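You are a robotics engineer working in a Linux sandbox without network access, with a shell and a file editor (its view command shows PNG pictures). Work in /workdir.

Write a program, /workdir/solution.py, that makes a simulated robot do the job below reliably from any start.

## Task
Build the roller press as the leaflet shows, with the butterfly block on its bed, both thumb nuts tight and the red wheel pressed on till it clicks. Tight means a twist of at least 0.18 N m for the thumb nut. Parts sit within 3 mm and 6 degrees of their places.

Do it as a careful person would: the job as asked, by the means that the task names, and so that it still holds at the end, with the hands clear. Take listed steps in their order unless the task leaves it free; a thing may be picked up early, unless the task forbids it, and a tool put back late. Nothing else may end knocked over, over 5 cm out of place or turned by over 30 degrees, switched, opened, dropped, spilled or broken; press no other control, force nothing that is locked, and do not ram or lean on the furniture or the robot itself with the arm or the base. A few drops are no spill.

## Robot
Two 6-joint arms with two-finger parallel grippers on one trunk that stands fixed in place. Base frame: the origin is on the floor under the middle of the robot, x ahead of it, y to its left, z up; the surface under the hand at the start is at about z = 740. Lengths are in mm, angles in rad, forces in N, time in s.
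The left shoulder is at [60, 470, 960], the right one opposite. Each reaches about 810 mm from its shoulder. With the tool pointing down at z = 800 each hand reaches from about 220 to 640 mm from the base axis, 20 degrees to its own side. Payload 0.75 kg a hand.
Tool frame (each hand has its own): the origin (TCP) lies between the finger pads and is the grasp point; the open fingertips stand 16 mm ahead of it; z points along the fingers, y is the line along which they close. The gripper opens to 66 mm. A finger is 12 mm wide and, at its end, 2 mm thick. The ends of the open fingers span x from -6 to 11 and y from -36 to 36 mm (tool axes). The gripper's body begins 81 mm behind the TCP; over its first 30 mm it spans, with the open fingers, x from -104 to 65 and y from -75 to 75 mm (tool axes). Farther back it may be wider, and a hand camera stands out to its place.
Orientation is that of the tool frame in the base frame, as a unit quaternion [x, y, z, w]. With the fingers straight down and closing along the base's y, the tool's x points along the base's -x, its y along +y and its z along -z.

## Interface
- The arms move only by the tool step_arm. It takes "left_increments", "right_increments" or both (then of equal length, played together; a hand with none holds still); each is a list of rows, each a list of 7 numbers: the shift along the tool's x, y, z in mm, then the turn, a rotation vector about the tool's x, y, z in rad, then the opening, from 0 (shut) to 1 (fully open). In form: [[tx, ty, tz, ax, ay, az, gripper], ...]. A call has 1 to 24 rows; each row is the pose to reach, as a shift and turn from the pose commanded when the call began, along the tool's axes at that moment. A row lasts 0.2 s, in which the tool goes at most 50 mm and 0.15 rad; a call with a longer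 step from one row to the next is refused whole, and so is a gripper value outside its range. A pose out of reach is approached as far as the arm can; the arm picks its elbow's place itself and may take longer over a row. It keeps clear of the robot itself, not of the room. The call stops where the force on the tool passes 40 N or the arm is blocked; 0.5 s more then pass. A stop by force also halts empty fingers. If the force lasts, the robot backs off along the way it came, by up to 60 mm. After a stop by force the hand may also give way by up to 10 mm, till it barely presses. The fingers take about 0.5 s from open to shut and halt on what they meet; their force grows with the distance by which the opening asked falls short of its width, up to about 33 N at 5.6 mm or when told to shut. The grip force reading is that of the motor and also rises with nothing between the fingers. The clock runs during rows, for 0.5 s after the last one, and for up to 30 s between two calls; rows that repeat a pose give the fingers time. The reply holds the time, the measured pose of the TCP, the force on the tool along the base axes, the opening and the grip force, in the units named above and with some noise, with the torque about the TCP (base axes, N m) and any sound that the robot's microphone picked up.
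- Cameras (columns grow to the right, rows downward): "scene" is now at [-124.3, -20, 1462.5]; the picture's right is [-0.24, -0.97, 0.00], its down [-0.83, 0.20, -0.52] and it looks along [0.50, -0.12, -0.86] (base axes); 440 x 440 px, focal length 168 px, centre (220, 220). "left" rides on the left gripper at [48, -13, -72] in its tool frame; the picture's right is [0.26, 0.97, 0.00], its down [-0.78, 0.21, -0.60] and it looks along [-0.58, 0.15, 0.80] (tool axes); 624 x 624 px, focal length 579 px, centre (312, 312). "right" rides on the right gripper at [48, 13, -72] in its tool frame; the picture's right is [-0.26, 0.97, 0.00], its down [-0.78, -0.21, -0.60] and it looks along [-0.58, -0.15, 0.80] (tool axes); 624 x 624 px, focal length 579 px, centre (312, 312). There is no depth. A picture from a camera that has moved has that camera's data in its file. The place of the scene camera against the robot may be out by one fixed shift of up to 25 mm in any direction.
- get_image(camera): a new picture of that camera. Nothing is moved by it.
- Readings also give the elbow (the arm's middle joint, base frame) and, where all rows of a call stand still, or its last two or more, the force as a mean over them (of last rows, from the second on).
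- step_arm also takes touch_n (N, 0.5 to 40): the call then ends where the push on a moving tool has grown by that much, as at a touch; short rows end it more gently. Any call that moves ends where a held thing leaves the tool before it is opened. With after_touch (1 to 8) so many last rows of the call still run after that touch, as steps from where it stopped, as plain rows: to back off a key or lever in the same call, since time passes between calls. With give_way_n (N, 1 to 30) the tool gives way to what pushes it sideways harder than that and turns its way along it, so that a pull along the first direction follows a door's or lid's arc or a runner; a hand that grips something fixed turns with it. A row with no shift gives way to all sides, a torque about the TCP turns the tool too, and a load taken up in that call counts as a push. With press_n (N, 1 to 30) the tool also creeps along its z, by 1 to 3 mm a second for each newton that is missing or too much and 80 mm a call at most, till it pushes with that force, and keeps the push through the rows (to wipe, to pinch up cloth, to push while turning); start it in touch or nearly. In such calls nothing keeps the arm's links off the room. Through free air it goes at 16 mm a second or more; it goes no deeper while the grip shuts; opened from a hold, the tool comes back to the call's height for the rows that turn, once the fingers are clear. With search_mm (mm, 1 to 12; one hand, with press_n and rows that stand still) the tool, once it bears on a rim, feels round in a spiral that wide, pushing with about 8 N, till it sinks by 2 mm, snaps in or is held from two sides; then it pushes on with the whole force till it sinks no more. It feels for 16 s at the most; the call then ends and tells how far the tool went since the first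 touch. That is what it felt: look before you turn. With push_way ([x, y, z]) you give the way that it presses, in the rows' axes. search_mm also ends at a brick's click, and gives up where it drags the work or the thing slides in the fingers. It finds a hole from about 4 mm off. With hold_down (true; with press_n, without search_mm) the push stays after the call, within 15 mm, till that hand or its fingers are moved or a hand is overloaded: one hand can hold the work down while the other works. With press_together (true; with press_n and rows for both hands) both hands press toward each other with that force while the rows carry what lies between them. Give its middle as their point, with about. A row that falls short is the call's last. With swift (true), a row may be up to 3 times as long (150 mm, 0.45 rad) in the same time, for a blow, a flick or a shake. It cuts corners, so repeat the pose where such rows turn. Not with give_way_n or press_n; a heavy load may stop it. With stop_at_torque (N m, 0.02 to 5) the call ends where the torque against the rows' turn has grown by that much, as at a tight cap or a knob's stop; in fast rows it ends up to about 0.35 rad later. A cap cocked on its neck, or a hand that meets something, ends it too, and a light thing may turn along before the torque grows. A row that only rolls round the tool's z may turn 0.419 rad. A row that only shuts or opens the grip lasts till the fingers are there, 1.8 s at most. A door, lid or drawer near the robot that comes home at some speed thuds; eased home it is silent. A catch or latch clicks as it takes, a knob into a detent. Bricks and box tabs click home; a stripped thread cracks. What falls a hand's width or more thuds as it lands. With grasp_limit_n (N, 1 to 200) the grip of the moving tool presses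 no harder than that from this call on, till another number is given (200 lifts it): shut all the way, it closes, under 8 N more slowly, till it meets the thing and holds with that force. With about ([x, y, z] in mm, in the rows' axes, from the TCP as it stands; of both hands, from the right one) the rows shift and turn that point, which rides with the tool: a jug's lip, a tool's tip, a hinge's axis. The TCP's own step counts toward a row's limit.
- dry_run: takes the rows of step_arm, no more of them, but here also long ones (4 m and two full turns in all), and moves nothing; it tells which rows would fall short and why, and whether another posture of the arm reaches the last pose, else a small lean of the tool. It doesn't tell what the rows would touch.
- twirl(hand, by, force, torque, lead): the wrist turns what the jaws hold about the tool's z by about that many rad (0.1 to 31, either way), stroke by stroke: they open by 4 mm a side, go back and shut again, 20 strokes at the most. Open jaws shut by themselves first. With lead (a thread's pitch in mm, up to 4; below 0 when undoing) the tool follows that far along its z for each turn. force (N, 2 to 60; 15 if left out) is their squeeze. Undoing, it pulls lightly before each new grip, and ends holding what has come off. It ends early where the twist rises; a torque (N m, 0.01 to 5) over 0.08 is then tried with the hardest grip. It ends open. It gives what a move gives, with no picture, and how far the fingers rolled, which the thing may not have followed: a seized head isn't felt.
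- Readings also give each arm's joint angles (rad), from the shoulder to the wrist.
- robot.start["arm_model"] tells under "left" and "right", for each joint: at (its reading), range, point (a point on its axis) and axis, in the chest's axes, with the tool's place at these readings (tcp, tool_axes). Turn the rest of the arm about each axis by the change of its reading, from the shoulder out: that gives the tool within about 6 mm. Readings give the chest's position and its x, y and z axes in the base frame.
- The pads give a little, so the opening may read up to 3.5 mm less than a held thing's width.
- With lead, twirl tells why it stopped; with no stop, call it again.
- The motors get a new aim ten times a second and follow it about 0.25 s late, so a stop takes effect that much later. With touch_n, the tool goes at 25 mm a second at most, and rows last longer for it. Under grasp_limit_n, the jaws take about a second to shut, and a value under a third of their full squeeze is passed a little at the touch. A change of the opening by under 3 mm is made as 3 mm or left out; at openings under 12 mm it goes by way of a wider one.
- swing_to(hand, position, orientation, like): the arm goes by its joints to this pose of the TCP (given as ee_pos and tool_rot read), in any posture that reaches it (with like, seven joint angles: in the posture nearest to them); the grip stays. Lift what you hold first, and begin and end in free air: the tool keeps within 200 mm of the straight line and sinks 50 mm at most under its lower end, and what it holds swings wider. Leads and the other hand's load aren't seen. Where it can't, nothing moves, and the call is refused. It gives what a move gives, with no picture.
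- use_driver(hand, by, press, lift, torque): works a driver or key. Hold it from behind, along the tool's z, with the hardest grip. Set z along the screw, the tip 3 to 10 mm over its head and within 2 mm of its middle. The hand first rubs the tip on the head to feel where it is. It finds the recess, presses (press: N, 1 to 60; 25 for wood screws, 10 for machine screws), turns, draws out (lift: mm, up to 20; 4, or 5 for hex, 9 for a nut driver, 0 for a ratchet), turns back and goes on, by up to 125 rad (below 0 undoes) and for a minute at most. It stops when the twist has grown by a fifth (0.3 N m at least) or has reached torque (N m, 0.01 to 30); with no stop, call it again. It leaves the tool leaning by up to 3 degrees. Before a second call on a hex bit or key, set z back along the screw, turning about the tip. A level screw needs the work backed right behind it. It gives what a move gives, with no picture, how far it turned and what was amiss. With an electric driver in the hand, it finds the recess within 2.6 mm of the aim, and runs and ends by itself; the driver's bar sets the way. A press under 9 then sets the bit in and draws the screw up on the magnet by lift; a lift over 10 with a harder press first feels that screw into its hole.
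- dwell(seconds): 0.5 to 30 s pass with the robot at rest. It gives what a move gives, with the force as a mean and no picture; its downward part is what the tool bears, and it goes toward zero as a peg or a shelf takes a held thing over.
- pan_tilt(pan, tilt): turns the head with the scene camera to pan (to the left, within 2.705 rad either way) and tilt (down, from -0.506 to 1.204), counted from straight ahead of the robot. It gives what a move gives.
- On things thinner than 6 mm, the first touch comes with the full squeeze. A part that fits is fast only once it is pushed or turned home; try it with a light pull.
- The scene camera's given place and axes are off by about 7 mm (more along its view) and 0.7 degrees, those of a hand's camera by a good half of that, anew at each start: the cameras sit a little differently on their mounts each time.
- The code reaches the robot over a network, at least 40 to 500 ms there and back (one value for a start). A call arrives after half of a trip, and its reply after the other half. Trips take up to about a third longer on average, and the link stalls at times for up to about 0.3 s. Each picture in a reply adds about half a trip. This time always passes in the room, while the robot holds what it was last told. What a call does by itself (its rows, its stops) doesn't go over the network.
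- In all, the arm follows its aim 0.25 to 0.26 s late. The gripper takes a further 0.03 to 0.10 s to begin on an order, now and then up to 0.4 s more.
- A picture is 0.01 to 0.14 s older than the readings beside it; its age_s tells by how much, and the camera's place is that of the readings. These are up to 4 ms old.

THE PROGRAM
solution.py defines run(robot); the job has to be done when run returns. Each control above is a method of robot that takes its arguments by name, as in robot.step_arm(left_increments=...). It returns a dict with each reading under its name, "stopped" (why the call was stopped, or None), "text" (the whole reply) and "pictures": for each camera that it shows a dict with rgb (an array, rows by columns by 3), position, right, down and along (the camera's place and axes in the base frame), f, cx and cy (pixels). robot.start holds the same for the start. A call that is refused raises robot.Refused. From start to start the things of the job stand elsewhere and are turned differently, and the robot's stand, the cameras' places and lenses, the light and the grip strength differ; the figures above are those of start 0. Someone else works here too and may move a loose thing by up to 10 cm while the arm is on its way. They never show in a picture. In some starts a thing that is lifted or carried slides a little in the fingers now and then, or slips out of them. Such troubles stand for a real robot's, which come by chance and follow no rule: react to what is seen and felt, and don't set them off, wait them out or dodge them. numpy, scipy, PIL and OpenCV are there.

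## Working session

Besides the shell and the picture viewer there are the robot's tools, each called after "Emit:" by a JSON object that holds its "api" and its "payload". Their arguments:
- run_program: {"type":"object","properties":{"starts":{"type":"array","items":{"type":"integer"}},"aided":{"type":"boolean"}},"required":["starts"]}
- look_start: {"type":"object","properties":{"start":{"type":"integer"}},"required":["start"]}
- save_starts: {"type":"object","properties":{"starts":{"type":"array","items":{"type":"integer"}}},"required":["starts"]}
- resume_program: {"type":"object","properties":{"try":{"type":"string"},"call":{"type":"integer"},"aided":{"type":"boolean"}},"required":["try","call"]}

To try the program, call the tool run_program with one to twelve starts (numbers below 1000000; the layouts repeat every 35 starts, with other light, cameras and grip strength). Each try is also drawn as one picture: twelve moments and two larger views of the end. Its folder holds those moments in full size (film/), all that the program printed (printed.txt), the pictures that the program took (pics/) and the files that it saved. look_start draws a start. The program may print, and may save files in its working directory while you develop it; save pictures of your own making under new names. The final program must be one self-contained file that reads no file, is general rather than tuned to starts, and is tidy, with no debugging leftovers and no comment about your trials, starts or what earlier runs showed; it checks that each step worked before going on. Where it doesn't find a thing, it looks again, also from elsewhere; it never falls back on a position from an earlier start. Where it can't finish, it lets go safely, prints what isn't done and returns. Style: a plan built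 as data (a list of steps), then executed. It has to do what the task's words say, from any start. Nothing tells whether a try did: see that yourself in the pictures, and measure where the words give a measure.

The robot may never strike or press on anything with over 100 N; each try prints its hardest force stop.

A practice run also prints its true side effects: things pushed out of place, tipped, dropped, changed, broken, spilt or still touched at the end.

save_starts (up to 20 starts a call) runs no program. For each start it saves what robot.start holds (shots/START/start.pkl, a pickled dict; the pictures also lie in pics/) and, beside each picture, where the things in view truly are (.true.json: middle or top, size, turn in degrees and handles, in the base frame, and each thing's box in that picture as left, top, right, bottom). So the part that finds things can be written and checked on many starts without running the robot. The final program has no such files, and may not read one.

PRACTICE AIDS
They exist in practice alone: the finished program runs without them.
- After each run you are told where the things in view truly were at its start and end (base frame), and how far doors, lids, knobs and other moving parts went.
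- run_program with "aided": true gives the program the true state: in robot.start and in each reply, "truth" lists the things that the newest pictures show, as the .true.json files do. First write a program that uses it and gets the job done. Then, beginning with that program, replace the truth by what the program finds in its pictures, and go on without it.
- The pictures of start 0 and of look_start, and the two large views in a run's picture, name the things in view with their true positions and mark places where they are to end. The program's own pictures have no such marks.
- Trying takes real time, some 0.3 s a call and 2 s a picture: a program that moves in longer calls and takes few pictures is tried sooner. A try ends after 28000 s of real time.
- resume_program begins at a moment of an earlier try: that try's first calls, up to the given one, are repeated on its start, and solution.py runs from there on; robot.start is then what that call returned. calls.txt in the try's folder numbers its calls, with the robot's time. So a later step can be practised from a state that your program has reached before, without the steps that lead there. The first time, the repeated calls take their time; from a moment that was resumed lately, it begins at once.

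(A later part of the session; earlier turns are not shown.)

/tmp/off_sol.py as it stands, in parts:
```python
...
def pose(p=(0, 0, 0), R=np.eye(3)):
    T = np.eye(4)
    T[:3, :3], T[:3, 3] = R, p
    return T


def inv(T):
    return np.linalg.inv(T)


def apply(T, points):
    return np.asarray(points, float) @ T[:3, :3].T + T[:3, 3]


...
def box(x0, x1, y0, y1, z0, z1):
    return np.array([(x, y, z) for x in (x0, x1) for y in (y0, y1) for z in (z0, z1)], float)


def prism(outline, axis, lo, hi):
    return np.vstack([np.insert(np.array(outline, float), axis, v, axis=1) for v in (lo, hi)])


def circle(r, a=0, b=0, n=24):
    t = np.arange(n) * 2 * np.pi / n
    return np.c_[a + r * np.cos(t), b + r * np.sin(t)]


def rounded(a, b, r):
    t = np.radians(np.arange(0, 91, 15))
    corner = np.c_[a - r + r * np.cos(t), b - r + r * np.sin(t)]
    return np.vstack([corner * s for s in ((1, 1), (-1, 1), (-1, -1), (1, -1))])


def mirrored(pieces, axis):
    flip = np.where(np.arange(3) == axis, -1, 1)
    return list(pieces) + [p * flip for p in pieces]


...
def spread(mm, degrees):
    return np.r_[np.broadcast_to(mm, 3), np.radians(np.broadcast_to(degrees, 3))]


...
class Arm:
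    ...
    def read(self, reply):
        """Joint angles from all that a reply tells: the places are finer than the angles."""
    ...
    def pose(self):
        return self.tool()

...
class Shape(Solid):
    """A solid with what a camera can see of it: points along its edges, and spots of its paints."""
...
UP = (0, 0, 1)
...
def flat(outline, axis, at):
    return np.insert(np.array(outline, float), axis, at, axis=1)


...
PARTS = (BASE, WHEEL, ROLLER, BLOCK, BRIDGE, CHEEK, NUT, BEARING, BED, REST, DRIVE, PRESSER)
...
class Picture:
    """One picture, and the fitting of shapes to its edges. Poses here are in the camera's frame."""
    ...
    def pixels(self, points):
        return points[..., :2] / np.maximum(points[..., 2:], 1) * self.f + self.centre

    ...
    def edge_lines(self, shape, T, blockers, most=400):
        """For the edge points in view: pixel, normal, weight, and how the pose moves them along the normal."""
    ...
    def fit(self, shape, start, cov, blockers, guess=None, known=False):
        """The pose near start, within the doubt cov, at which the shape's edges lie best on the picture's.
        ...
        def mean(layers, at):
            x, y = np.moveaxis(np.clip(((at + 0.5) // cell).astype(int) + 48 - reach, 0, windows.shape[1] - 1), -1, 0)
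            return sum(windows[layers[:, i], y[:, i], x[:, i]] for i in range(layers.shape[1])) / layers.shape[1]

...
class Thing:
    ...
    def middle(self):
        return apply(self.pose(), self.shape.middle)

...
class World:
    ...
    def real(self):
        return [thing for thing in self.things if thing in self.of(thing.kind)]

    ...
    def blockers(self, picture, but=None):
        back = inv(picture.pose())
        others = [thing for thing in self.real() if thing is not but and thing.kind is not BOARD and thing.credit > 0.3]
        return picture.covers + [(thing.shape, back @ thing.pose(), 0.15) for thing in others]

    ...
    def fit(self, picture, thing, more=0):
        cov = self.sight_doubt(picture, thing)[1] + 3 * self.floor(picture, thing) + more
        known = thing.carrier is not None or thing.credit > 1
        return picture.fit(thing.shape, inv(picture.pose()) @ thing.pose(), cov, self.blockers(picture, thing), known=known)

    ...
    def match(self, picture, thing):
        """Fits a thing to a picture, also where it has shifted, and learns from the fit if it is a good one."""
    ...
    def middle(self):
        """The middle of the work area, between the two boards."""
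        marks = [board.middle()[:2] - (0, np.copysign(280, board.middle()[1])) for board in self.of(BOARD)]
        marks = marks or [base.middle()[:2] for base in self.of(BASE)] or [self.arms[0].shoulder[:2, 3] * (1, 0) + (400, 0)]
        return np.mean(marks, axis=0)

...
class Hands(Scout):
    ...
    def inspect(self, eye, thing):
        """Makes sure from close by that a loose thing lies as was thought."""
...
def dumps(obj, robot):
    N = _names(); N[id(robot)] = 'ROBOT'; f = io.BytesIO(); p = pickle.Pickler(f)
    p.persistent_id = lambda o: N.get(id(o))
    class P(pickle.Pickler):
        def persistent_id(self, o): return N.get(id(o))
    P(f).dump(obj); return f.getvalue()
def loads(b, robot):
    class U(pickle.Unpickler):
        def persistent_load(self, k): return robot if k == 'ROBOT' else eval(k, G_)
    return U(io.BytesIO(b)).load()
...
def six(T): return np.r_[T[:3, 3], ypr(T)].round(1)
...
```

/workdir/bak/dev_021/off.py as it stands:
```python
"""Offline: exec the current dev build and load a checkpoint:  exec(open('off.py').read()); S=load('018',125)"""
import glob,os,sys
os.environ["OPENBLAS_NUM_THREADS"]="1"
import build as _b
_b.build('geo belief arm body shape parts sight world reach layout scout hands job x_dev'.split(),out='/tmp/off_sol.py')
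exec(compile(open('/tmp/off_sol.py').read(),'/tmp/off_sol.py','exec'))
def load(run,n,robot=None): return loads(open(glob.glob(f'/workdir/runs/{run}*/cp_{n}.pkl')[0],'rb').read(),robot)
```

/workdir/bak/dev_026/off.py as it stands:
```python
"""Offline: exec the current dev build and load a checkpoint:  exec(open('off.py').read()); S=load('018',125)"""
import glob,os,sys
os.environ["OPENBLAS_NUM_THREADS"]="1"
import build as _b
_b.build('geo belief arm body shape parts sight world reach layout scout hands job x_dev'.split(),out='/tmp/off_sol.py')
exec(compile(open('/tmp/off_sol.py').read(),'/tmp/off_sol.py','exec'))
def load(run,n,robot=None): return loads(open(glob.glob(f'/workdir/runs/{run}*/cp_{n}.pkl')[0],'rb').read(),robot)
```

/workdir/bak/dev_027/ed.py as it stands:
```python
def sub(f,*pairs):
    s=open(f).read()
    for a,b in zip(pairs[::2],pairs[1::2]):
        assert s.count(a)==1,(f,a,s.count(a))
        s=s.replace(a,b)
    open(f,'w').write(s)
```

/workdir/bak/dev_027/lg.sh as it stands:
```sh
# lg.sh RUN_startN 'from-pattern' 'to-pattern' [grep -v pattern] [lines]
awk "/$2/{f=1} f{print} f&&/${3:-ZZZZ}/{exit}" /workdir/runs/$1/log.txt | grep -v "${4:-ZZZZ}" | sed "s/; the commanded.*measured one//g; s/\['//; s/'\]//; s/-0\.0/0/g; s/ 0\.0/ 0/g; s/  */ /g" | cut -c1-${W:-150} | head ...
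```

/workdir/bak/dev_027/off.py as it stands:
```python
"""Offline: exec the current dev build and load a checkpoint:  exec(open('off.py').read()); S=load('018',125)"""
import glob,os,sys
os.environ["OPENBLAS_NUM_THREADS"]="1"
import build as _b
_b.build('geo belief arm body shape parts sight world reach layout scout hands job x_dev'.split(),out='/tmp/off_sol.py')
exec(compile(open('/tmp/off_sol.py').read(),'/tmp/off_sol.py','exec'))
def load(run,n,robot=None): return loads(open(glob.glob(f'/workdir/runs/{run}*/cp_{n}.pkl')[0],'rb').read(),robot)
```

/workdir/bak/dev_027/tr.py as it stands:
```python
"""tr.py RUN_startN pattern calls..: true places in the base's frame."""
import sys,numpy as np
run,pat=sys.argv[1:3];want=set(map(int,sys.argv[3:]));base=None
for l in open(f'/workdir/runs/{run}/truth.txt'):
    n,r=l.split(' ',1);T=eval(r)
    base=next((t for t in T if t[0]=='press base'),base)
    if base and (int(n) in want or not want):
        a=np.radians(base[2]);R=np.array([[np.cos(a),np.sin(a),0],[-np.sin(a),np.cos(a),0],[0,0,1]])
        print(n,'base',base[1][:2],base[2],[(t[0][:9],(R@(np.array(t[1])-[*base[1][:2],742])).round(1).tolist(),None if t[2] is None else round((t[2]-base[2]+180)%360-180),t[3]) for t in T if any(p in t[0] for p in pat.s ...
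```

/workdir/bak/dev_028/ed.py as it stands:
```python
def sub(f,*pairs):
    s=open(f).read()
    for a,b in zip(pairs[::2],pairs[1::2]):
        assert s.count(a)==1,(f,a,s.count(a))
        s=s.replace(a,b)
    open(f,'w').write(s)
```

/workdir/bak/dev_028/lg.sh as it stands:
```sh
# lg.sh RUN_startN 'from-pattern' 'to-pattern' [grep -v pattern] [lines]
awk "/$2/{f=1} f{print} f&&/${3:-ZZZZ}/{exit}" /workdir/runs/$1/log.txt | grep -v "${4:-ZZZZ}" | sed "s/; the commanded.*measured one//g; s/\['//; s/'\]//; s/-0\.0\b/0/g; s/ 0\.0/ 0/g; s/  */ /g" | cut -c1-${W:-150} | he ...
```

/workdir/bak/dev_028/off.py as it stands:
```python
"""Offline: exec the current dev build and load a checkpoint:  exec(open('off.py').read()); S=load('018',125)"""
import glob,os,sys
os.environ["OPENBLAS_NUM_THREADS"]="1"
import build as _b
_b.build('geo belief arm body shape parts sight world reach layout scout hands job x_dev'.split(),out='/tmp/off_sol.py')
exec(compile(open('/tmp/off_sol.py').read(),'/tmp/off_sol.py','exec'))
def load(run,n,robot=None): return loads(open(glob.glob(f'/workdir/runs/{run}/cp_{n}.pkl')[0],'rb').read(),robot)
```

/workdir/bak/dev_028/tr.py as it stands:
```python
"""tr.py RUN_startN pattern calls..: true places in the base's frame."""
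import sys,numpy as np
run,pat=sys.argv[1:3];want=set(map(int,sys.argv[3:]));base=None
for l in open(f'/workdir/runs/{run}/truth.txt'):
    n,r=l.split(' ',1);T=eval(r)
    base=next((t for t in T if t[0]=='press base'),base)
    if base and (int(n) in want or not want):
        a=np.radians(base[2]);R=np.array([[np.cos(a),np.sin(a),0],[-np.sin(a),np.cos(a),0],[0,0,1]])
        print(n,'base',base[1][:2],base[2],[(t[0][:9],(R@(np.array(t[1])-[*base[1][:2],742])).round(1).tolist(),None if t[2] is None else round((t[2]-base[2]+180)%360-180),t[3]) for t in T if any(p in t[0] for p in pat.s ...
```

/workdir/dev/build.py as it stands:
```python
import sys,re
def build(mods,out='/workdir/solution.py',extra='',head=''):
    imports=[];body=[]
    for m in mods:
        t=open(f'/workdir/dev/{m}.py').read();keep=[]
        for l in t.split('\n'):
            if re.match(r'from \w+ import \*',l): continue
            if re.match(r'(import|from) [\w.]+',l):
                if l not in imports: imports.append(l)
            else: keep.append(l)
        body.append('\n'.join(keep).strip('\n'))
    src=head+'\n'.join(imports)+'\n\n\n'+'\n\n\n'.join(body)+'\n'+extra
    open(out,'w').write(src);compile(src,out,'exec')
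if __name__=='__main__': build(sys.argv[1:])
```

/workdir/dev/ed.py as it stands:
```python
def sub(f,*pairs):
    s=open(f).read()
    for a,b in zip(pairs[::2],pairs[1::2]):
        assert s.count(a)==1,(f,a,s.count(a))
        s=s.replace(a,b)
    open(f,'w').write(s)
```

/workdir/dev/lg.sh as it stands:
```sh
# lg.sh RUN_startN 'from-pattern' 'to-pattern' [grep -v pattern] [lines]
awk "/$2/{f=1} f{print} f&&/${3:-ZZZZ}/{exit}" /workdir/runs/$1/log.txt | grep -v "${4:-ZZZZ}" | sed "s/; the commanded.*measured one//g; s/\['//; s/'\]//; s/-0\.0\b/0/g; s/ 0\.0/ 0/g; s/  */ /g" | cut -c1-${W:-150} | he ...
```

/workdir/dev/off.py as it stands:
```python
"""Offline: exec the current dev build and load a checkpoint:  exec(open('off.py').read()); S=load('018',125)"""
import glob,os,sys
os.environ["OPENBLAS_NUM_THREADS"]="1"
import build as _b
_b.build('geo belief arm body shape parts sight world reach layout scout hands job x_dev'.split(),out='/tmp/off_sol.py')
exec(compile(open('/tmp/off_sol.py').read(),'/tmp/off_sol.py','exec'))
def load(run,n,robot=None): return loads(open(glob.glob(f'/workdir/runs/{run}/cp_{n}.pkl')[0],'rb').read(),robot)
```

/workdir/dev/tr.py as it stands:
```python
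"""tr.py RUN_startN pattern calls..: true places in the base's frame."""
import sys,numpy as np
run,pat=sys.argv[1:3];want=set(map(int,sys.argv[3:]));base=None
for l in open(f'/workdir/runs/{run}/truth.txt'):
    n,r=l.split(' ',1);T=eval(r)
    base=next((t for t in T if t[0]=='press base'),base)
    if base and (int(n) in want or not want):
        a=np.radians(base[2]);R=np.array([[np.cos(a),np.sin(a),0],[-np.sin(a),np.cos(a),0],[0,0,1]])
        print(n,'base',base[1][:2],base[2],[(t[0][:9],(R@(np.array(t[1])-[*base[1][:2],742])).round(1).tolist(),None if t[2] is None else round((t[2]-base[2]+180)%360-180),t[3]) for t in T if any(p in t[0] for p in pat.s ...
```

View /tmp/a.png

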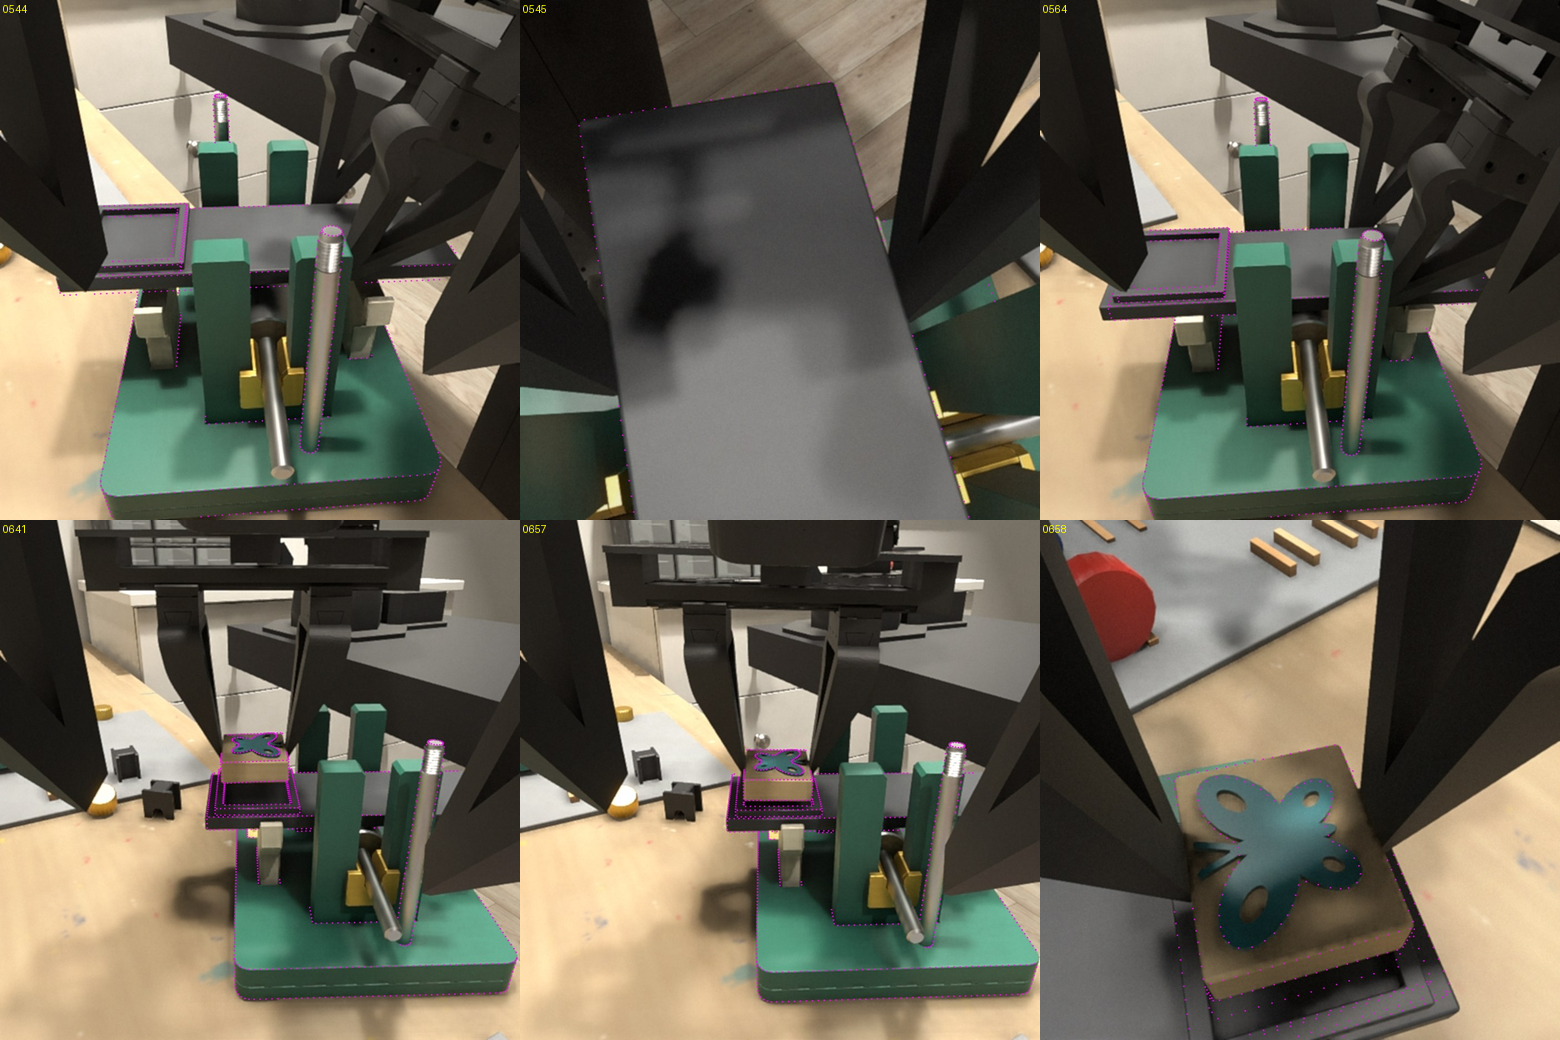

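```bash
cd /workdir/dev; cat > rp.py <<'E'
"""Offline replay: exec(open('rp.py').read()); S=load(run,n); pic=picture(S,run,call)"""
exec(open('off.py').read())
import json
def set_arms(S,run,call):
    m=np.loadtxt(f'/workdir/runs/{run}/motors.txt')
    for a in S.body.arms:
        r=m[(m[:,0]<call)&(m[:,1]==(a.name=='left'))][-1]; a.q,a.aim,a.width=r[2:8],r[8:14],r[26]
def picture(S,run,call):
    f=glob.glob(f'/workdir/runs/{run}/pics/{call:03d}_*.png')[0]; name=f.split('_')[-1][:-4]
    set_arms(S,run,call)
    d=json.load(open(f[:-3]+'json')); L=S.lenses[getattr(S.body,name)]
    return S.world.picture(dict(rgb=np.array(Image.open(f).convert('RGB')),f=L.f,cx=L.centre[0]+.5,cy=L.centre[1]+.5),getattr(S.body,name))
def zoom(S,pic,things,k=4,half=130,gamma=.6,at=None):
    c=pic.pixels(apply(inv(pic.pose()),things[0].middle() if at is None else at)).astype(int).clip(half,624-half)
    im=(255*(pic.rgb/255)**gamma).astype(np.uint8)[c[1]-half:c[1]+half,c[0]-half:c[0]+half]
    im=cv2.resize(im,None,fx=k,fy=k,interpolation=cv2.INTER_CUBIC); raw=im.copy()
    for t in things:
        u=pic.edge_lines(t.shape,inv(pic.pose())@t.pose(),S.world.blockers(pic,t),600)[0]
        for p in (u-c+half+.5)*k-.5: cv2.circle(im,tuple((p*16).astype(int)),16,(255,0,255),-1,cv2.LINE_AA,4)
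    return raw[::-1,::-1],im[::-1,::-1]
E
ls ../runs/028_start0/pics | grep png | tr '\n' ' ' | cut -c1-3000 | tail -c 700; cat > /tmp/t.py <<'E'
exec(open('rp.py').read())
S=load('028_start0',624); bed=S.steps[7].thing
print(six(bed.place.value))
pic=picture(S,'028_start0',623); bed.place.value=S.steps[7].place.copy()
f=S.world.match(pic,S.base); print(f.edges)
a=zoom(S,pic,[bed],k=5,half=90,at=apply(bed.pose(),(0,-55,0)))
Image.fromarray(np.hstack(a)).save('/tmp/a.png')
E
python3 - < /tmp/t.py
```

```text
g 527_right.png 529_right.png 534_right.png 538_right.png 542_left.png 543_right.png 545_left.png 546_right.png 549_left.png 550_right.png 553_left.png 554_right.png 556_left.png 557_right.png 559_left.png 560_right.png 562_left.png 563_right.png 565_left.png 566_right.png 571_left.png 572_right.png 576_right.png 578_right.png 583_right.png 588_right.png 591_left.png 592_right.png 594_left.png 595_right.png 597_left.png 598_right.png 600_left.png 601_right.png 604_left.png 605_right.png 607_left.png 608_right.png 611_left.png 612_right.png 614_left.png 615_right.png 618_left.png 619_right.png 621_left.png 622_right.png 627_left.png 628_right.png 636_left.png 637_right.png 642_right.png 644_
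[ 0.1  0.4 62.9 -0.2  0.3  0.2]Traceback (most recent call last):
  File "<stdin>", line 4, in <module>
  File "<string>", line 9, in picture
IndexError: list index out of range
```

```bash
cd /workdir/dev; sed -n '1,4p;620,626p' ../runs/028_start0/calls.txt | cut -c1-120; grep -c get_image ../runs/028_start0/calls.txt; ls ../runs/028_start0/pics/*.png | wc -l;  ls ../runs/028_start0/pics/*.png | head -5
```

```text
1 0.8 s swing_to
2 4.1 s step_arm
3 4.2 s get_image
4 5.7 s swing_to
620 983.2 s step_arm
621 985.7 s step_arm
622 987.0 s step_arm
623 987.2 s get_image
624 987.5 s get_image
625 993.2 s step_arm
626 993.3 s get_image
288
291
../runs/028_start0/pics/000_left.png
../runs/028_start0/pics/000_right.png
../runs/028_start0/pics/000_scene.png
../runs/028_start0/pics/003_left.png
../runs/028_start0/pics/007_right.png
```

```bash
cd /workdir/dev; python3 - <<'E'
from ed import sub
sub('rp.py',"f=glob.glob(f'/workdir/runs/{run}/pics/{call:03d}_*.png')[0];","""calls=[int(l.split()[0]) for l in open(f'/workdir/runs/{run}/calls.txt') if 'get_image' in l]
    fs=sorted((f for f in glob.glob(f'/workdir/runs/{run}/pics/*.png') if '/000_' not in f),key=lambda f:int(f.split('/')[-1].split('_')[0]))
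    f=fs[calls.index(call)-len(calls)];""")
E
cat > /tmp/t.py <<'E'
exec(open('rp.py').read())
S=load('028_start0',624); bed=S.steps[7].thing
bed.place.value=S.steps[7].place.copy(); bed.place.value[1,3]=-1
pic=picture(S,'028_start0',623)
f=S.world.match(pic,S.base); print(f.edges)
a=zoom(S,pic,[bed],k=4,half=95,at=apply(bed.pose(),(0,-55,0)))
pic=picture(S,'028_start0',641)
f=S.world.match(pic,S.base); print(f.edges)
b=zoom(S,pic,[bed],k=4,half=95,at=apply(bed.pose(),(0,-55,0)))
Image.fromarray(np.vstack([np.hstack(a),np.hstack(b)])).save('/tmp/a.png')
E
python3 - < /tmp/t.py
```

```text
0.8462644572351252
0.7480814844950398
```

View /tmp/a.png

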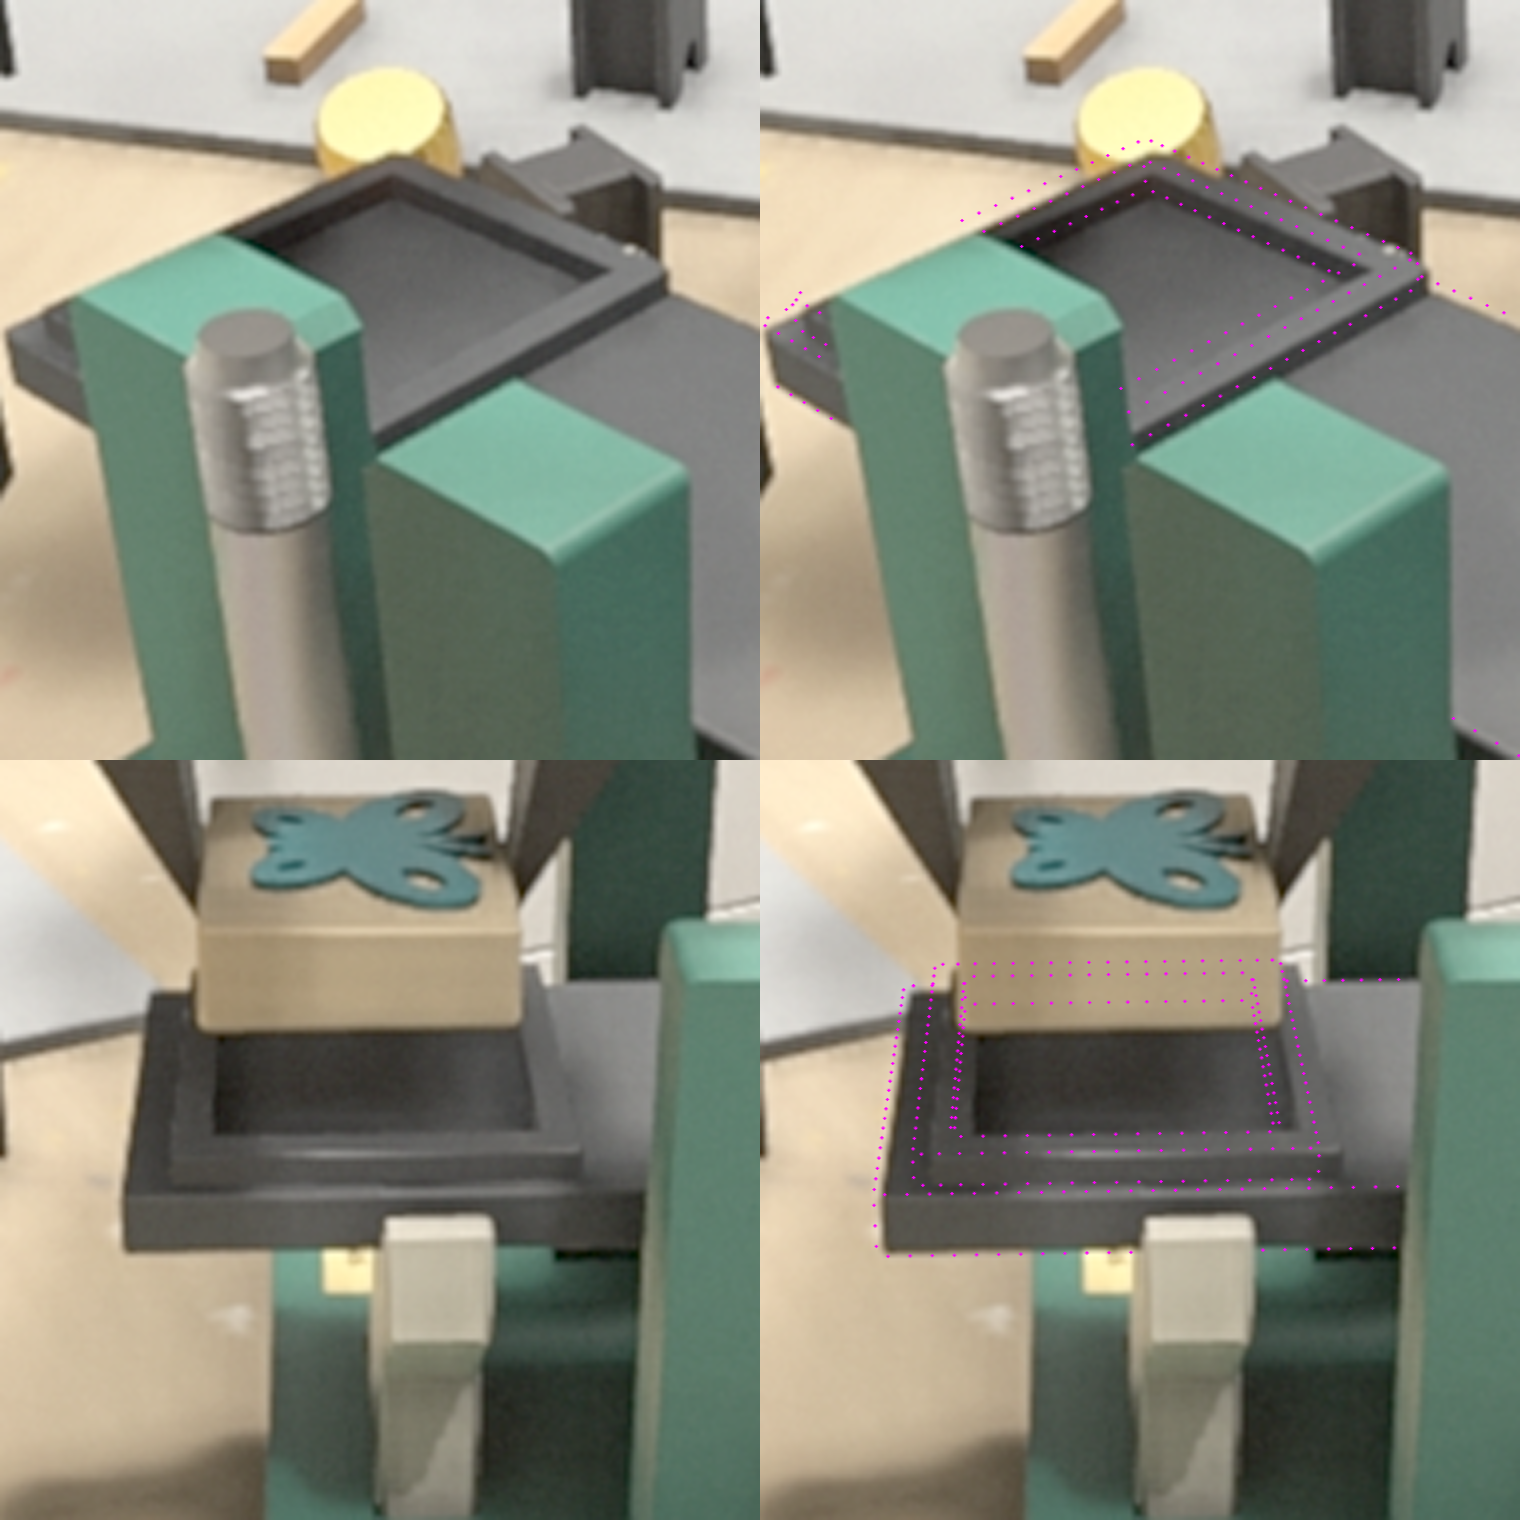

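```bash
cd /workdir/dev; cat > gather.py <<'E'
exec(open('rp.py').read())
import re
out={k.name:[] for k in PARTS}
for s in (0,2,7,8,11,18,26,30):
    run=f'028_start{s}'
    calls=[int(l.split()[0]) for l in open(f'/workdir/runs/{run}/calls.txt') if 'get_image' in l]
    cps=sorted(int(re.findall(r'cp_(\d+)',f)[0]) for f in glob.glob(f'/workdir/runs/{run}/cp_*.pkl'))
    for n in cps:
        S=load(run,n)
        for c in ([c for c in calls if n-1<=c<=n] if n!=cps[0] else [c for c in calls if 25<c<n-35]):
            try: pic=picture(S,run,c)
            except Exception as e: continue
            for t in S.world.real():
                if t.kind.fixed or t.carrier in S.body.arms: continue
                T=inv(pic.pose())@t.pose(); d=apply(T,t.shape.middle)[2]
                if not 40<d<380: continue
                B=S.world.blockers(pic,t)
                f=pic.fit(t.shape,T,np.diag(spread(1.5,1)**2),B,known=True)
                if f and f.share>.3 and f.edges>.45: out[t.kind.name].append((run,c,n,t.kind.name,f.T,[(x,y,z) for x,y,z in B],f.edges,f.share,d,pic.rgb,pic.f,pic.centre))
for k,v in out.items():
    v.sort(key=lambda r:-r[7]/r[8]*r[6]); out[k]=v[:60][::2]; print(k,len(v),np.mean([r[6] for r in out[k]]).round(2))
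open('/tmp/samples.pkl','wb').write(dumps(out,'x'))
E
time python3 - < gather.py
```

```text
base 132 0.81
wheel 77 0.73
top roller 105 0.79
butterfly block 109 0.75
bridge 77 0.82
cheek 379 0.81
thumb nut 94 0.69
bearing 168 0.77
bed 143 0.73
bed rest 198 0.71
drive roller 115 0.75
pressure block 138 0.76
real	1m29.980s
user	1m27.093s
sys	0m2.170s
```

```bash
cd /workdir/dev; cat > dims.py <<'E'
exec(open('rp.py').read())
SM=loads(open('/tmp/samples.pkl','rb').read(),None)
class Eye: q=None; name='x'
def tune(name,make,p,steps=(.6,.3),only=None):
    rows=[(Picture(dict(rgb=r[9],f=r[10],cx=r[11][0]+.5,cy=r[11][1]+.5),Eye,[]),r[4],r[5]) for r in SM[name][:22]]
    def score(p):
        sh=make(**p); fs=[pic.fit(sh,T,np.diag(spread(.7,.5)**2),B,known=True) for pic,T,B in rows]
        return np.mean([f.edges for f in fs if f])
    best=score(p); s0=best; p0=dict(p)
    for st in steps:
        for k in only or p:
            for sg in (1,-1):
                moved=False
                while True:
                    q=dict(p);q[k]=round(p[k]+sg*st,2); s=score(q)
                    if s>best+0.0015: best,p,moved=s,q,True
                    else: break
                if moved: break
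    print(name,f'{s0:.3f}->{best:.3f}',{k:(p0[k],p[k]) for k in p if p[k]!=p0[k]},flush=True); return p
def bed(w=28,l=85,t=8,h=12,ox=26,ix=22,sh=0,a=80.6,b=76.6,c=39,d=35):
    a,b,c,d=a+sh,b+sh,c+sh,d+sh
    frame=[box(-ox,ox,-a,-b,t,h),box(-ox,ox,-c,-d,t,h)]+mirrored([box(ix,ox,-b,-c,t,h)],0)
    return Shape([box(-w,w,-l,l,0,t)]+frame,["dark"],step=2.5)
def blk(x=21,y=18,h=12,z=13.5,dy=0):
    wing = np.array([(1.6, 8.3), (5, 11.4), (10, 13.7), (14, 13.9), (16.5, 12.7), (17.8, 10.6), (16.9, 6.2), (13.3, 1.9),
                     (8.3, -1.1), (11.6, -6.8), (12, -9.6), (10.7, -11.7), (7.6, -12.2), (4, -10.4), (2, -8.6)])+(0,dy)
    return Shape([box(-x,x,-y,y,0,h)], ["warm"], [(flat(np.vstack([wing, wing[::-1] * (-1, 1)]), 2, z), UP, "teal")])
def rest(a=20,z1=33,b=34,z2=48,z3=55,t=6,e=29,z4=61):
    head = prism([(-a, z1), (a, z1), (b, z2), (b, z3), (-b, z3), (-b, z2)], 1, -t, t)
    ear = prism([(e, z3), (b, z3), (b, z4), (e+1.6, z4), (e, z4-1.6)], 1, -t, t)
    return Shape([box(-a, a, -t, t, 0, z1), head] + mirrored([ear], 0), ["white"])
def nut(r=12.5,h1=13.5,r2=11.3,h=15,r0=12.5):
    return Shape([np.vstack([prism(circle(r), 2, 1, h1), flat(circle(r2), 2, h),flat(circle(r0),2,0)])], ["gold"], step=1.5, spin=2)
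def wheel(r=24.6,a=8,r2=23.6,b=9):
    return Shape([np.vstack([prism(circle(r, n=32), 0, -a, a), prism(circle(r2, n=32), 0, -b, b)])], ["red"], [(flat(circle(4.4, n=12), 0, -b), (-1, 0, 0), "")], spin=0)
def bridge(x=82,y=25,r=6,h=10,hr=4.7,hx=68,hy=16):
    return Shape([prism(rounded(x, y, r), 2, 0, h)], ["green"], [(flat(circle(hr, s*hx, s*hy, 12), 2, h), UP, "") for s in (1,-1)], step=2.5)
def cheek(s=8.1,b=25,w=28,h=100,t=7):
    prong = prism([(s, b), (w, b), (w, h), (s+2, h), (s, h-2)], 0, -t, t)
    return Shape(mirrored([prong], 1) + [box(-t, t, -w, w, 0, b)], ["green"])
def slider(paint,below):
    def make(height,x=10.5,g=7.5,b=7.7,w=13,n=10,y0=2.1,y2=6.4):
        (z0), (y1, z1) = (height - n), (4.6, height - 7)
        halves = ([(0, 0), (b, 0), (b, z0), (0, z0)], [(y0, z0), (b, z0), (b, z1), (y1, z1)], [(y1, z1), (b, z1), (b, height), (y2, height)])
        pieces = [prism(half, 0, -x, x) for half in halves] + mirrored([box(g, x, b, w, 0, height)], 0)
        pieces = [piece * (1, 1, -1) + (0, 0, height) if below else piece for piece in mirrored(pieces, 1)]
        return Shape(pieces, [paint], step=1.5)
    return make
def roller(paint):
    def make(reach,r=15,l=33,a=4,e=60): return Shape([prism(circle(r, n=32), 0, -l, l), prism(circle(a, n=16), 0, -e, reach)], [paint, "steel"], spin=0)
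    return make
import inspect
def dflt(f,**k): return {**{n:p.default for n,p in inspect.signature(f).parameters.items()},**k}
jobs=[('bed',bed,{}),('butterfly block',blk,{}),('bed rest',rest,{}),('thumb nut',nut,{}),('wheel',wheel,{}),('bridge',bridge,{}),('cheek',cheek,{}),('bearing',slider('gold',False),dict(height=20)),('pressure block',slider('black',True),dict(height=26)),('top roller',roller('blue'),dict(reach=60)),('drive roller',roller('steel'),dict(reach=96))]
for n,f,k in jobs[int(os.environ['K'])::2]: tune(n,f,dflt(f,**k))
E
(K=0 python3 - < dims.py > /tmp/d0.txt 2>&1 &  sleep 3; K=1 python3 - < dims.py > /tmp/d1.txt 2>&1; wait); cat /tmp/d0.txt /tmp/d1.txt
```

```text
bed 0.743->0.792 {'l': (85, 85.9), 't': (8, 8.3), 'sh': (0, -0.6)}
bed rest 0.717->0.720 {'z2': (48, 47.4)}
wheel 0.733->0.745 {'a': (8, 8.6)}
cheek 0.803->0.811 {'b': (25, 26.2), 'h': (100, 99.4)}
pressure block 0.777->0.780 {'y2': (6.4, 5.2)}
drive roller 0.771->0.773 {'e': (60, 59.7)}
butterfly block 0.732->0.773 {'x': (21, 20.7), 'y': (18, 17.7), 'h': (12, 11.4)}
thumb nut 0.704->0.728 {'r2': (11.3, 11.9), 'r0': (12.5, 11.6)}
bridge 0.821->0.823 {'hx': (68, 68.3)}
bearing 0.788->0.803 {'g': (7.5, 7.8), 'n': (10, 10.6)}
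top roller 0.791->0.811 {'reach': (60, 59.4), 'l': (33, 33.3), 'e': (60, 59.4)}
```

```bash
cd /workdir/dev; sed '$d' dims.py > /tmp/t.py; cat >> /tmp/t.py <<'E'
tune('bed',bed,dflt(bed,a=79,b=75,c=37,d=33),only=['sh','a','b','c','d','w','t','h','ox','ix','l'],steps=(.4,.2))
E
python3 - < /tmp/t.py; W=150 sh lg.sh 028_start8 'STEP 7' 'GIVE' 'CHECK\|see r' 400 | grep -v "see l.*butte" | sed 's/base e/b e/' | awk '/^.78[7-9]/{f=1} f' | head -70 | cut -c1-125; python3 tr.py 028_start8 'top,press b,pressure' | awk '$1>780 && $1<960' | cut -c1-300 | awk 'NR%7==0' | sed 's/(.press bas[^)]*),//'
```

```text
bed 0.777->0.792 {'t': (8, 8.4), 'sh': (0, 0.4), 'c': (37, 37.2)}
[787 1222] see l b e75 p74 s14 u7 | top r e81 p94 s57 u9 off 0.6 0.2 0.8 0.2 -0.7 -0.1
[787 1222] DONE top roller off 0.6 0.2 0.8 0.2 -0.7 -0.1
[787 1222] STEP 7 bed
[793 1236] see l b e76 p91 s65 u1 | bed e58 p99 s60 u3 off -0.4 -11.4 -0.9 -0.6 -0.6 0.1
[794 1236] BEHOLD False 2
[794 1236] take right bed lean 10 w 56 416.7 -69.0 804.9 -0.3 -0.5 162.1
[799 1254] exam bed e73 p96 s62 u5 off -0.3 -12.5 0.2 -0.2 -0.5 0.1
[804 1261] took 55.3 -0.6 -0.3 1.0 0 -0.3 -0.2
[815 1280] see l b e73 p94 s46 u3 | bed e58 p87 s46 u3 off -0.8 -1.6 17.2 -0.2 0 0
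[816 1280] attend eyes 2 q 0.9 0.8 1.0 0.1 1.1 2.7
[817 1283] bring 13 off -0.5 -0.4 12.6 -0.1 0 0 F 1.9 1.0 0.8 w 55.3
[818 1283] see l b e75 p94 s43 u0 | bed e49 p94 s46 u7 off -1.1 -0.1 12.4 0 0.1 -0.3
[820 1286] adv off 0 -0.7 3.4 -0.2 -0.1 0.2 F 1.8 1.1 1.2 w 55.3
[821 1286] see l b e74 p94 s41 u0 | bed e51 p97 s41 u1 off -1.2 -0.5 2.4 -0.3 -0.2 0.3
[822 1286] ENTERED bed 0 0 0
[823 1288] bring -0.5 off -1.2 0.1 1.1 -0.1 -0.1 0.4 F 0 0.1 0.3 w 55.3
[824 1288] see l b e75 p94 s41 u1 | bed e63 p96 s40 u1 off -2.0 0.2 0.6 -0.1 0 0.4
[827 1292] bring 3.681501995437066 off -0.7 1.1 4.1 0.3 0 0.3 F 2.2 3.0 -4.6 w 55.3
[828 1292] see l b e74 p94 s41 u1 | bed e58 p98 s40 u7 off -1.9 0.2 5.5 0.3 0.3 -0.3
[830 1295] bring -1.5 off 5.7 -2.6 3.1 -0.5 -0.1 0.2 F 1.5 2.2 7.7 w 55.3
[831 1295] see l b e70 p93 s42 u2 | bed e53 p97 s44 u6 off 5.7 -1.6 3.6 1.3 -0.6 0.8
[834 1299] bring 3.8 off -1.4 -0.1 5.1 -0.1 0 0.1 F 9.0 10.0 -2.6 w 55.3
[835 1299] see l b e75 p94 s41 u1 | bed e58 p98 s41 u3 off -2.0 0.2 4.4 0.3 0 -0.4
[837 1302] bring -2.5 off -2.4 -0.9 -0.5 -0.2 0.3 -0.1 F 0.9 1.1 1.4 w 55.3
[838 1302] see l b e73 p94 s39 u1 | bed e50 p98 s36 u0 off -2.6 -1.2 -0.8 -0.1 0.1 -0.2
[839 1302] SLID 0.24->0.22
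[841 1306] bring 1.0642210749581902 off -1.1 0.2 2.1 0 0.1 0 F 7.3 8.6 -3.5 w 55.3
[842 1306] see l b e76 p94 s39 u1 | bed e62 p98 s37 u0 off -1.7 0.6 2.5 -0.2 0.1 0.1
[844 1309] bring -2.5 off -2.2 1.2 -0.7 0 0.5 0.2 F 0.7 -0.5 2.7 w 55.3
[845 1309] see l b e77 p94 s39 u1 | bed e53 p98 s35 u0 off -2.8 1.4 -1.1 -0.1 0.4 0.1
[846 1309] release off -2.8 1.4 -1.2 -0.1 0.4 0.1 F 0.7 -0.5 2.7 w 55.3
[851 1317] see l b e70 p94 s43 u0 | bed e63 p94 s47 u2 off -3.3 1.1 -1.2 -0.1 -0.7 -0.3
[852 1317] DONE bed off -0.6 0.7 0.2 -0.2 -0.7 -0.5
[852 1317] STEP 10 pressure block
[852 1317] take right pressure block lean 9 w 21 455.7 -513.1 740.5 -0.9 0.3 70.5
[856 1327] exam pressure block e75 p75 s100 u2 455.7 -513.0 740.9 -0.5 0.4 70.5
[861 1334] took 20.3 0.5 0.4 0.9 0 0.1 0.1
[871 1356] see l b e81 p90 s61 u1 | cheek e67 p92 s70 u3 | press e81 p99 s60 u5 off 1.0 -0.3 42.4 -0.2 0 0.1
[872 1356] attend eyes 2 q 1.0 0.8 1.0 -0.1 1.6 -0.3
[873 1358] bring 35 off 0.6 -0.6 35.0 0 -0.1 0 F -1.1 -2.0 1.2 w 20.3
[874 1358] see l b e79 p91 s64 u1 | cheek e64 p92 s65 u2 | press e74 p100 s65 u3 off 0.7 -0.5 35.0 0 0 0
[876 1362] adv off -0.8 -1.1 24.4 0 0.2 -0.3 F 0.9 1.3 3.6 w 20.3
[877 1362] see l b e79 p89 s64 u1 | cheek e60 p85 s64 u3 | press e65 p98 s56 u1 off -1.1 0.8 24.0 0.4 0.2 -1.0
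[878 1362] ENTERED pressure block 0 0 0
[879 1365] bring 8.5 off -0.1 0.2 9.8 -0.1 0.2 0.1 F 1.7 1.5 2.8 w 20.3
[880 1365] see l b e80 p90 s62 u1 | cheek e69 p82 s56 u3 | press e74 p95 s32 u1 off -1.5 2.2 9.6 -0.3 -0.9 -0.1
[881 1365] release off -0.3 0.3 9.5 -0.3 -0.6 0.3 F 1.7 1.5 2.8 w 20.3
[886 1373] see l b e80 p90 s64 u0 | cheek e71 p82 s62 u3 | press e32 p70 s52 u8 off 0.2 0 0 1.0 -0.3 0.1
[887 1373] DONE pressure block off -0.3 0.7 0 0.8 -0.3 0
[887 1373] STEP 9 top roller
[892 1382] see l b e72 p90 s69 u1 | top r e35 p70 s62 u6 off 0.6 0.2 0.8 0.2 -0.7 -0.1
[893 1382] BEHOLD True 2
[893 1382] DONE top roller off 0.6 0.2 0.8 0.2 -0.7 -0.1
[893 1382] STEP 11 pressure block
[893 1382] take right pressure block lean 20 w 21 577.9 -178.9 737.6 -0.2 -0.4 48.7
[897 1392] exam pressure block e69 p90 s97 u10 577.0 -179.5 739.0 -0.1 0 48.6
[902 1399] took 20.3 2.3 -2.0 1.7 0.6 0.2 -0.1
[911 1417] see l b e74 p92 s46 u3 | cheek e76 p77 s55 u2 | press e75 p100 s76 u6 off 0.2 1.8 42.8 -0.1 0.1 0.4
[912 1417] attend eyes 2 q 0.7 0.5 1.4 0.2 0.9 -0.7
[913 1419] bring 35 off -1.0 0 34.7 0 0 -0.2 F 1.5 0.7 2.0 w 20.3
[914 1419] see l b e73 p93 s45 u2 | cheek e74 p74 s50 u1 | press e71 p99 s76 u2 off -1.0 0 34.7 0 0 -0.2
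[916 1422] adv off -0.7 -2.7 27.3 -0.5 0.2 0 F -2.6 -2.7 7.1 w 20.3
[917 1422] see l b e75 p92 s42 u1 | cheek e74 p74 s41 u0 | press e77 p100 s59 u3 off -0.6 -1.0 26.7 1.0 0.1 0.1
[919 1425] adv off -0.5 1.1 19.4 1.0 0.3 0.2 F -0.5 -1.4 2.3 w 20.3
[920 1425] see l b e72 p92 s45 u1 | cheek e82 p71 s40 u1 | press e80 p100 s48 u2 off -0.5 0.8 18.7 2.0 -0.5 0
[921 1425] ENTERED pressure block 0 0 0
[922 1428] bring 8.5 off -0.1 0.5 8.0 0.2 0 0.2 F 1.2 1.7 2.5 w 20.3
[923 1428] see l b e75 p93 s43 u1 | cheek e79 p74 s36 u0 | press e72 p93 s27 u4 off -0.4 0.9 7.5 1.4 -0.4 0.5
[924 1428] release off -0.2 0 7.7 0.1 -0.4 0.7 F 1.2 1.7 2.5 w 20.3
[929 1436] SHOVED pressure block 0.28->0.58
808 base [413.0, -83.0] 162.0 [ ('top rolle', [2.0, -22.5, 130.0], 91, 90), ('press bed', [0.9, -2.9, 114.0], 0, 2)]
822 base [413.0, -83.0] 162.0 [ ('top rolle', [0.2, -19.9, 112.0], 89, 90), ('press bed', [1.6, -1.6, 72.0], 0, 1)]
835 base [413.0, -83.0] 162.0 [ ('top rolle', [1.1, -19.6, 112.0], 87, 90), ('press bed', [2.5, -1.3, 75.0], 0, 0)]
846 base [413.0, -83.0] 162.0 [ ('top rolle', [0.5, -17.7, 112.0], 84, 90), ('press bed', [2.2, -0.3, 70.0], 1, 1)]
872 base [413.0, -83.0] 162.0 [ ('pressure ', [48.4, -0.1, 135.0], -180, 1), ('top rolle', [1.4, -17.4, 112.0], 84, 90), ('press bed', [0.0, 0.0, 69.0], -1, 0)]
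886 base [413.0, -83.0] 162.0 [ ('pressure ', [46.2, 0.3, 67.0], -179, 0), ('top rolle', [1.4, -17.4, 87.0], 68, 92), ('press bed', [-0.6, -1.3, 69.0], -1, 0)]
911 base [413.0, -83.0] 162.0 [ ('pressure ', [46.2, 0.3, 67.0], -179, 0), ('pressure ', [-46.8, 1.6, 136.0], 1, 0), ('top rolle', [1.4, -17.4, 87.0], 68, 92), ('press bed', [-0.6, -1.3, 69.0], -1, 0)]
921 base [413.0, -83.0] 162.0 [ ('pressure ', [46.2, 0.3, 67.0], -179, 0), ('pressure ', [-47.1, -0.6, 112.0], 0, 0), ('top rolle', [1.4, -17.4, 87.0], 69, 92), ('press bed', [-0.6, -1.3, 69.0], -1, 0)]
940 base [413.0, -83.0] 162.0 [ ('pressure ', [46.2, 0.3, 67.0], -179, 0), ('pressure ', [-47.4, 0.4, 100.0], -2, 0), ('top rolle', [1.4, -17.4, 87.0], 69, 92), ('press bed', [-0.6, -1.3, 69.0], -1, 0)]
958 base [413.0, -83.0] 162.0 [ ('pressure ', [46.2, 0.3, 67.0], -179, 0), ('pressure ', [-47.4, 0.4, 100.0], -2, 0), ('top rolle', [1.4, -17.4, 87.0], 69, 92), ('press bed', [-0.6, -1.3, 69.0], -1, 0)]
```

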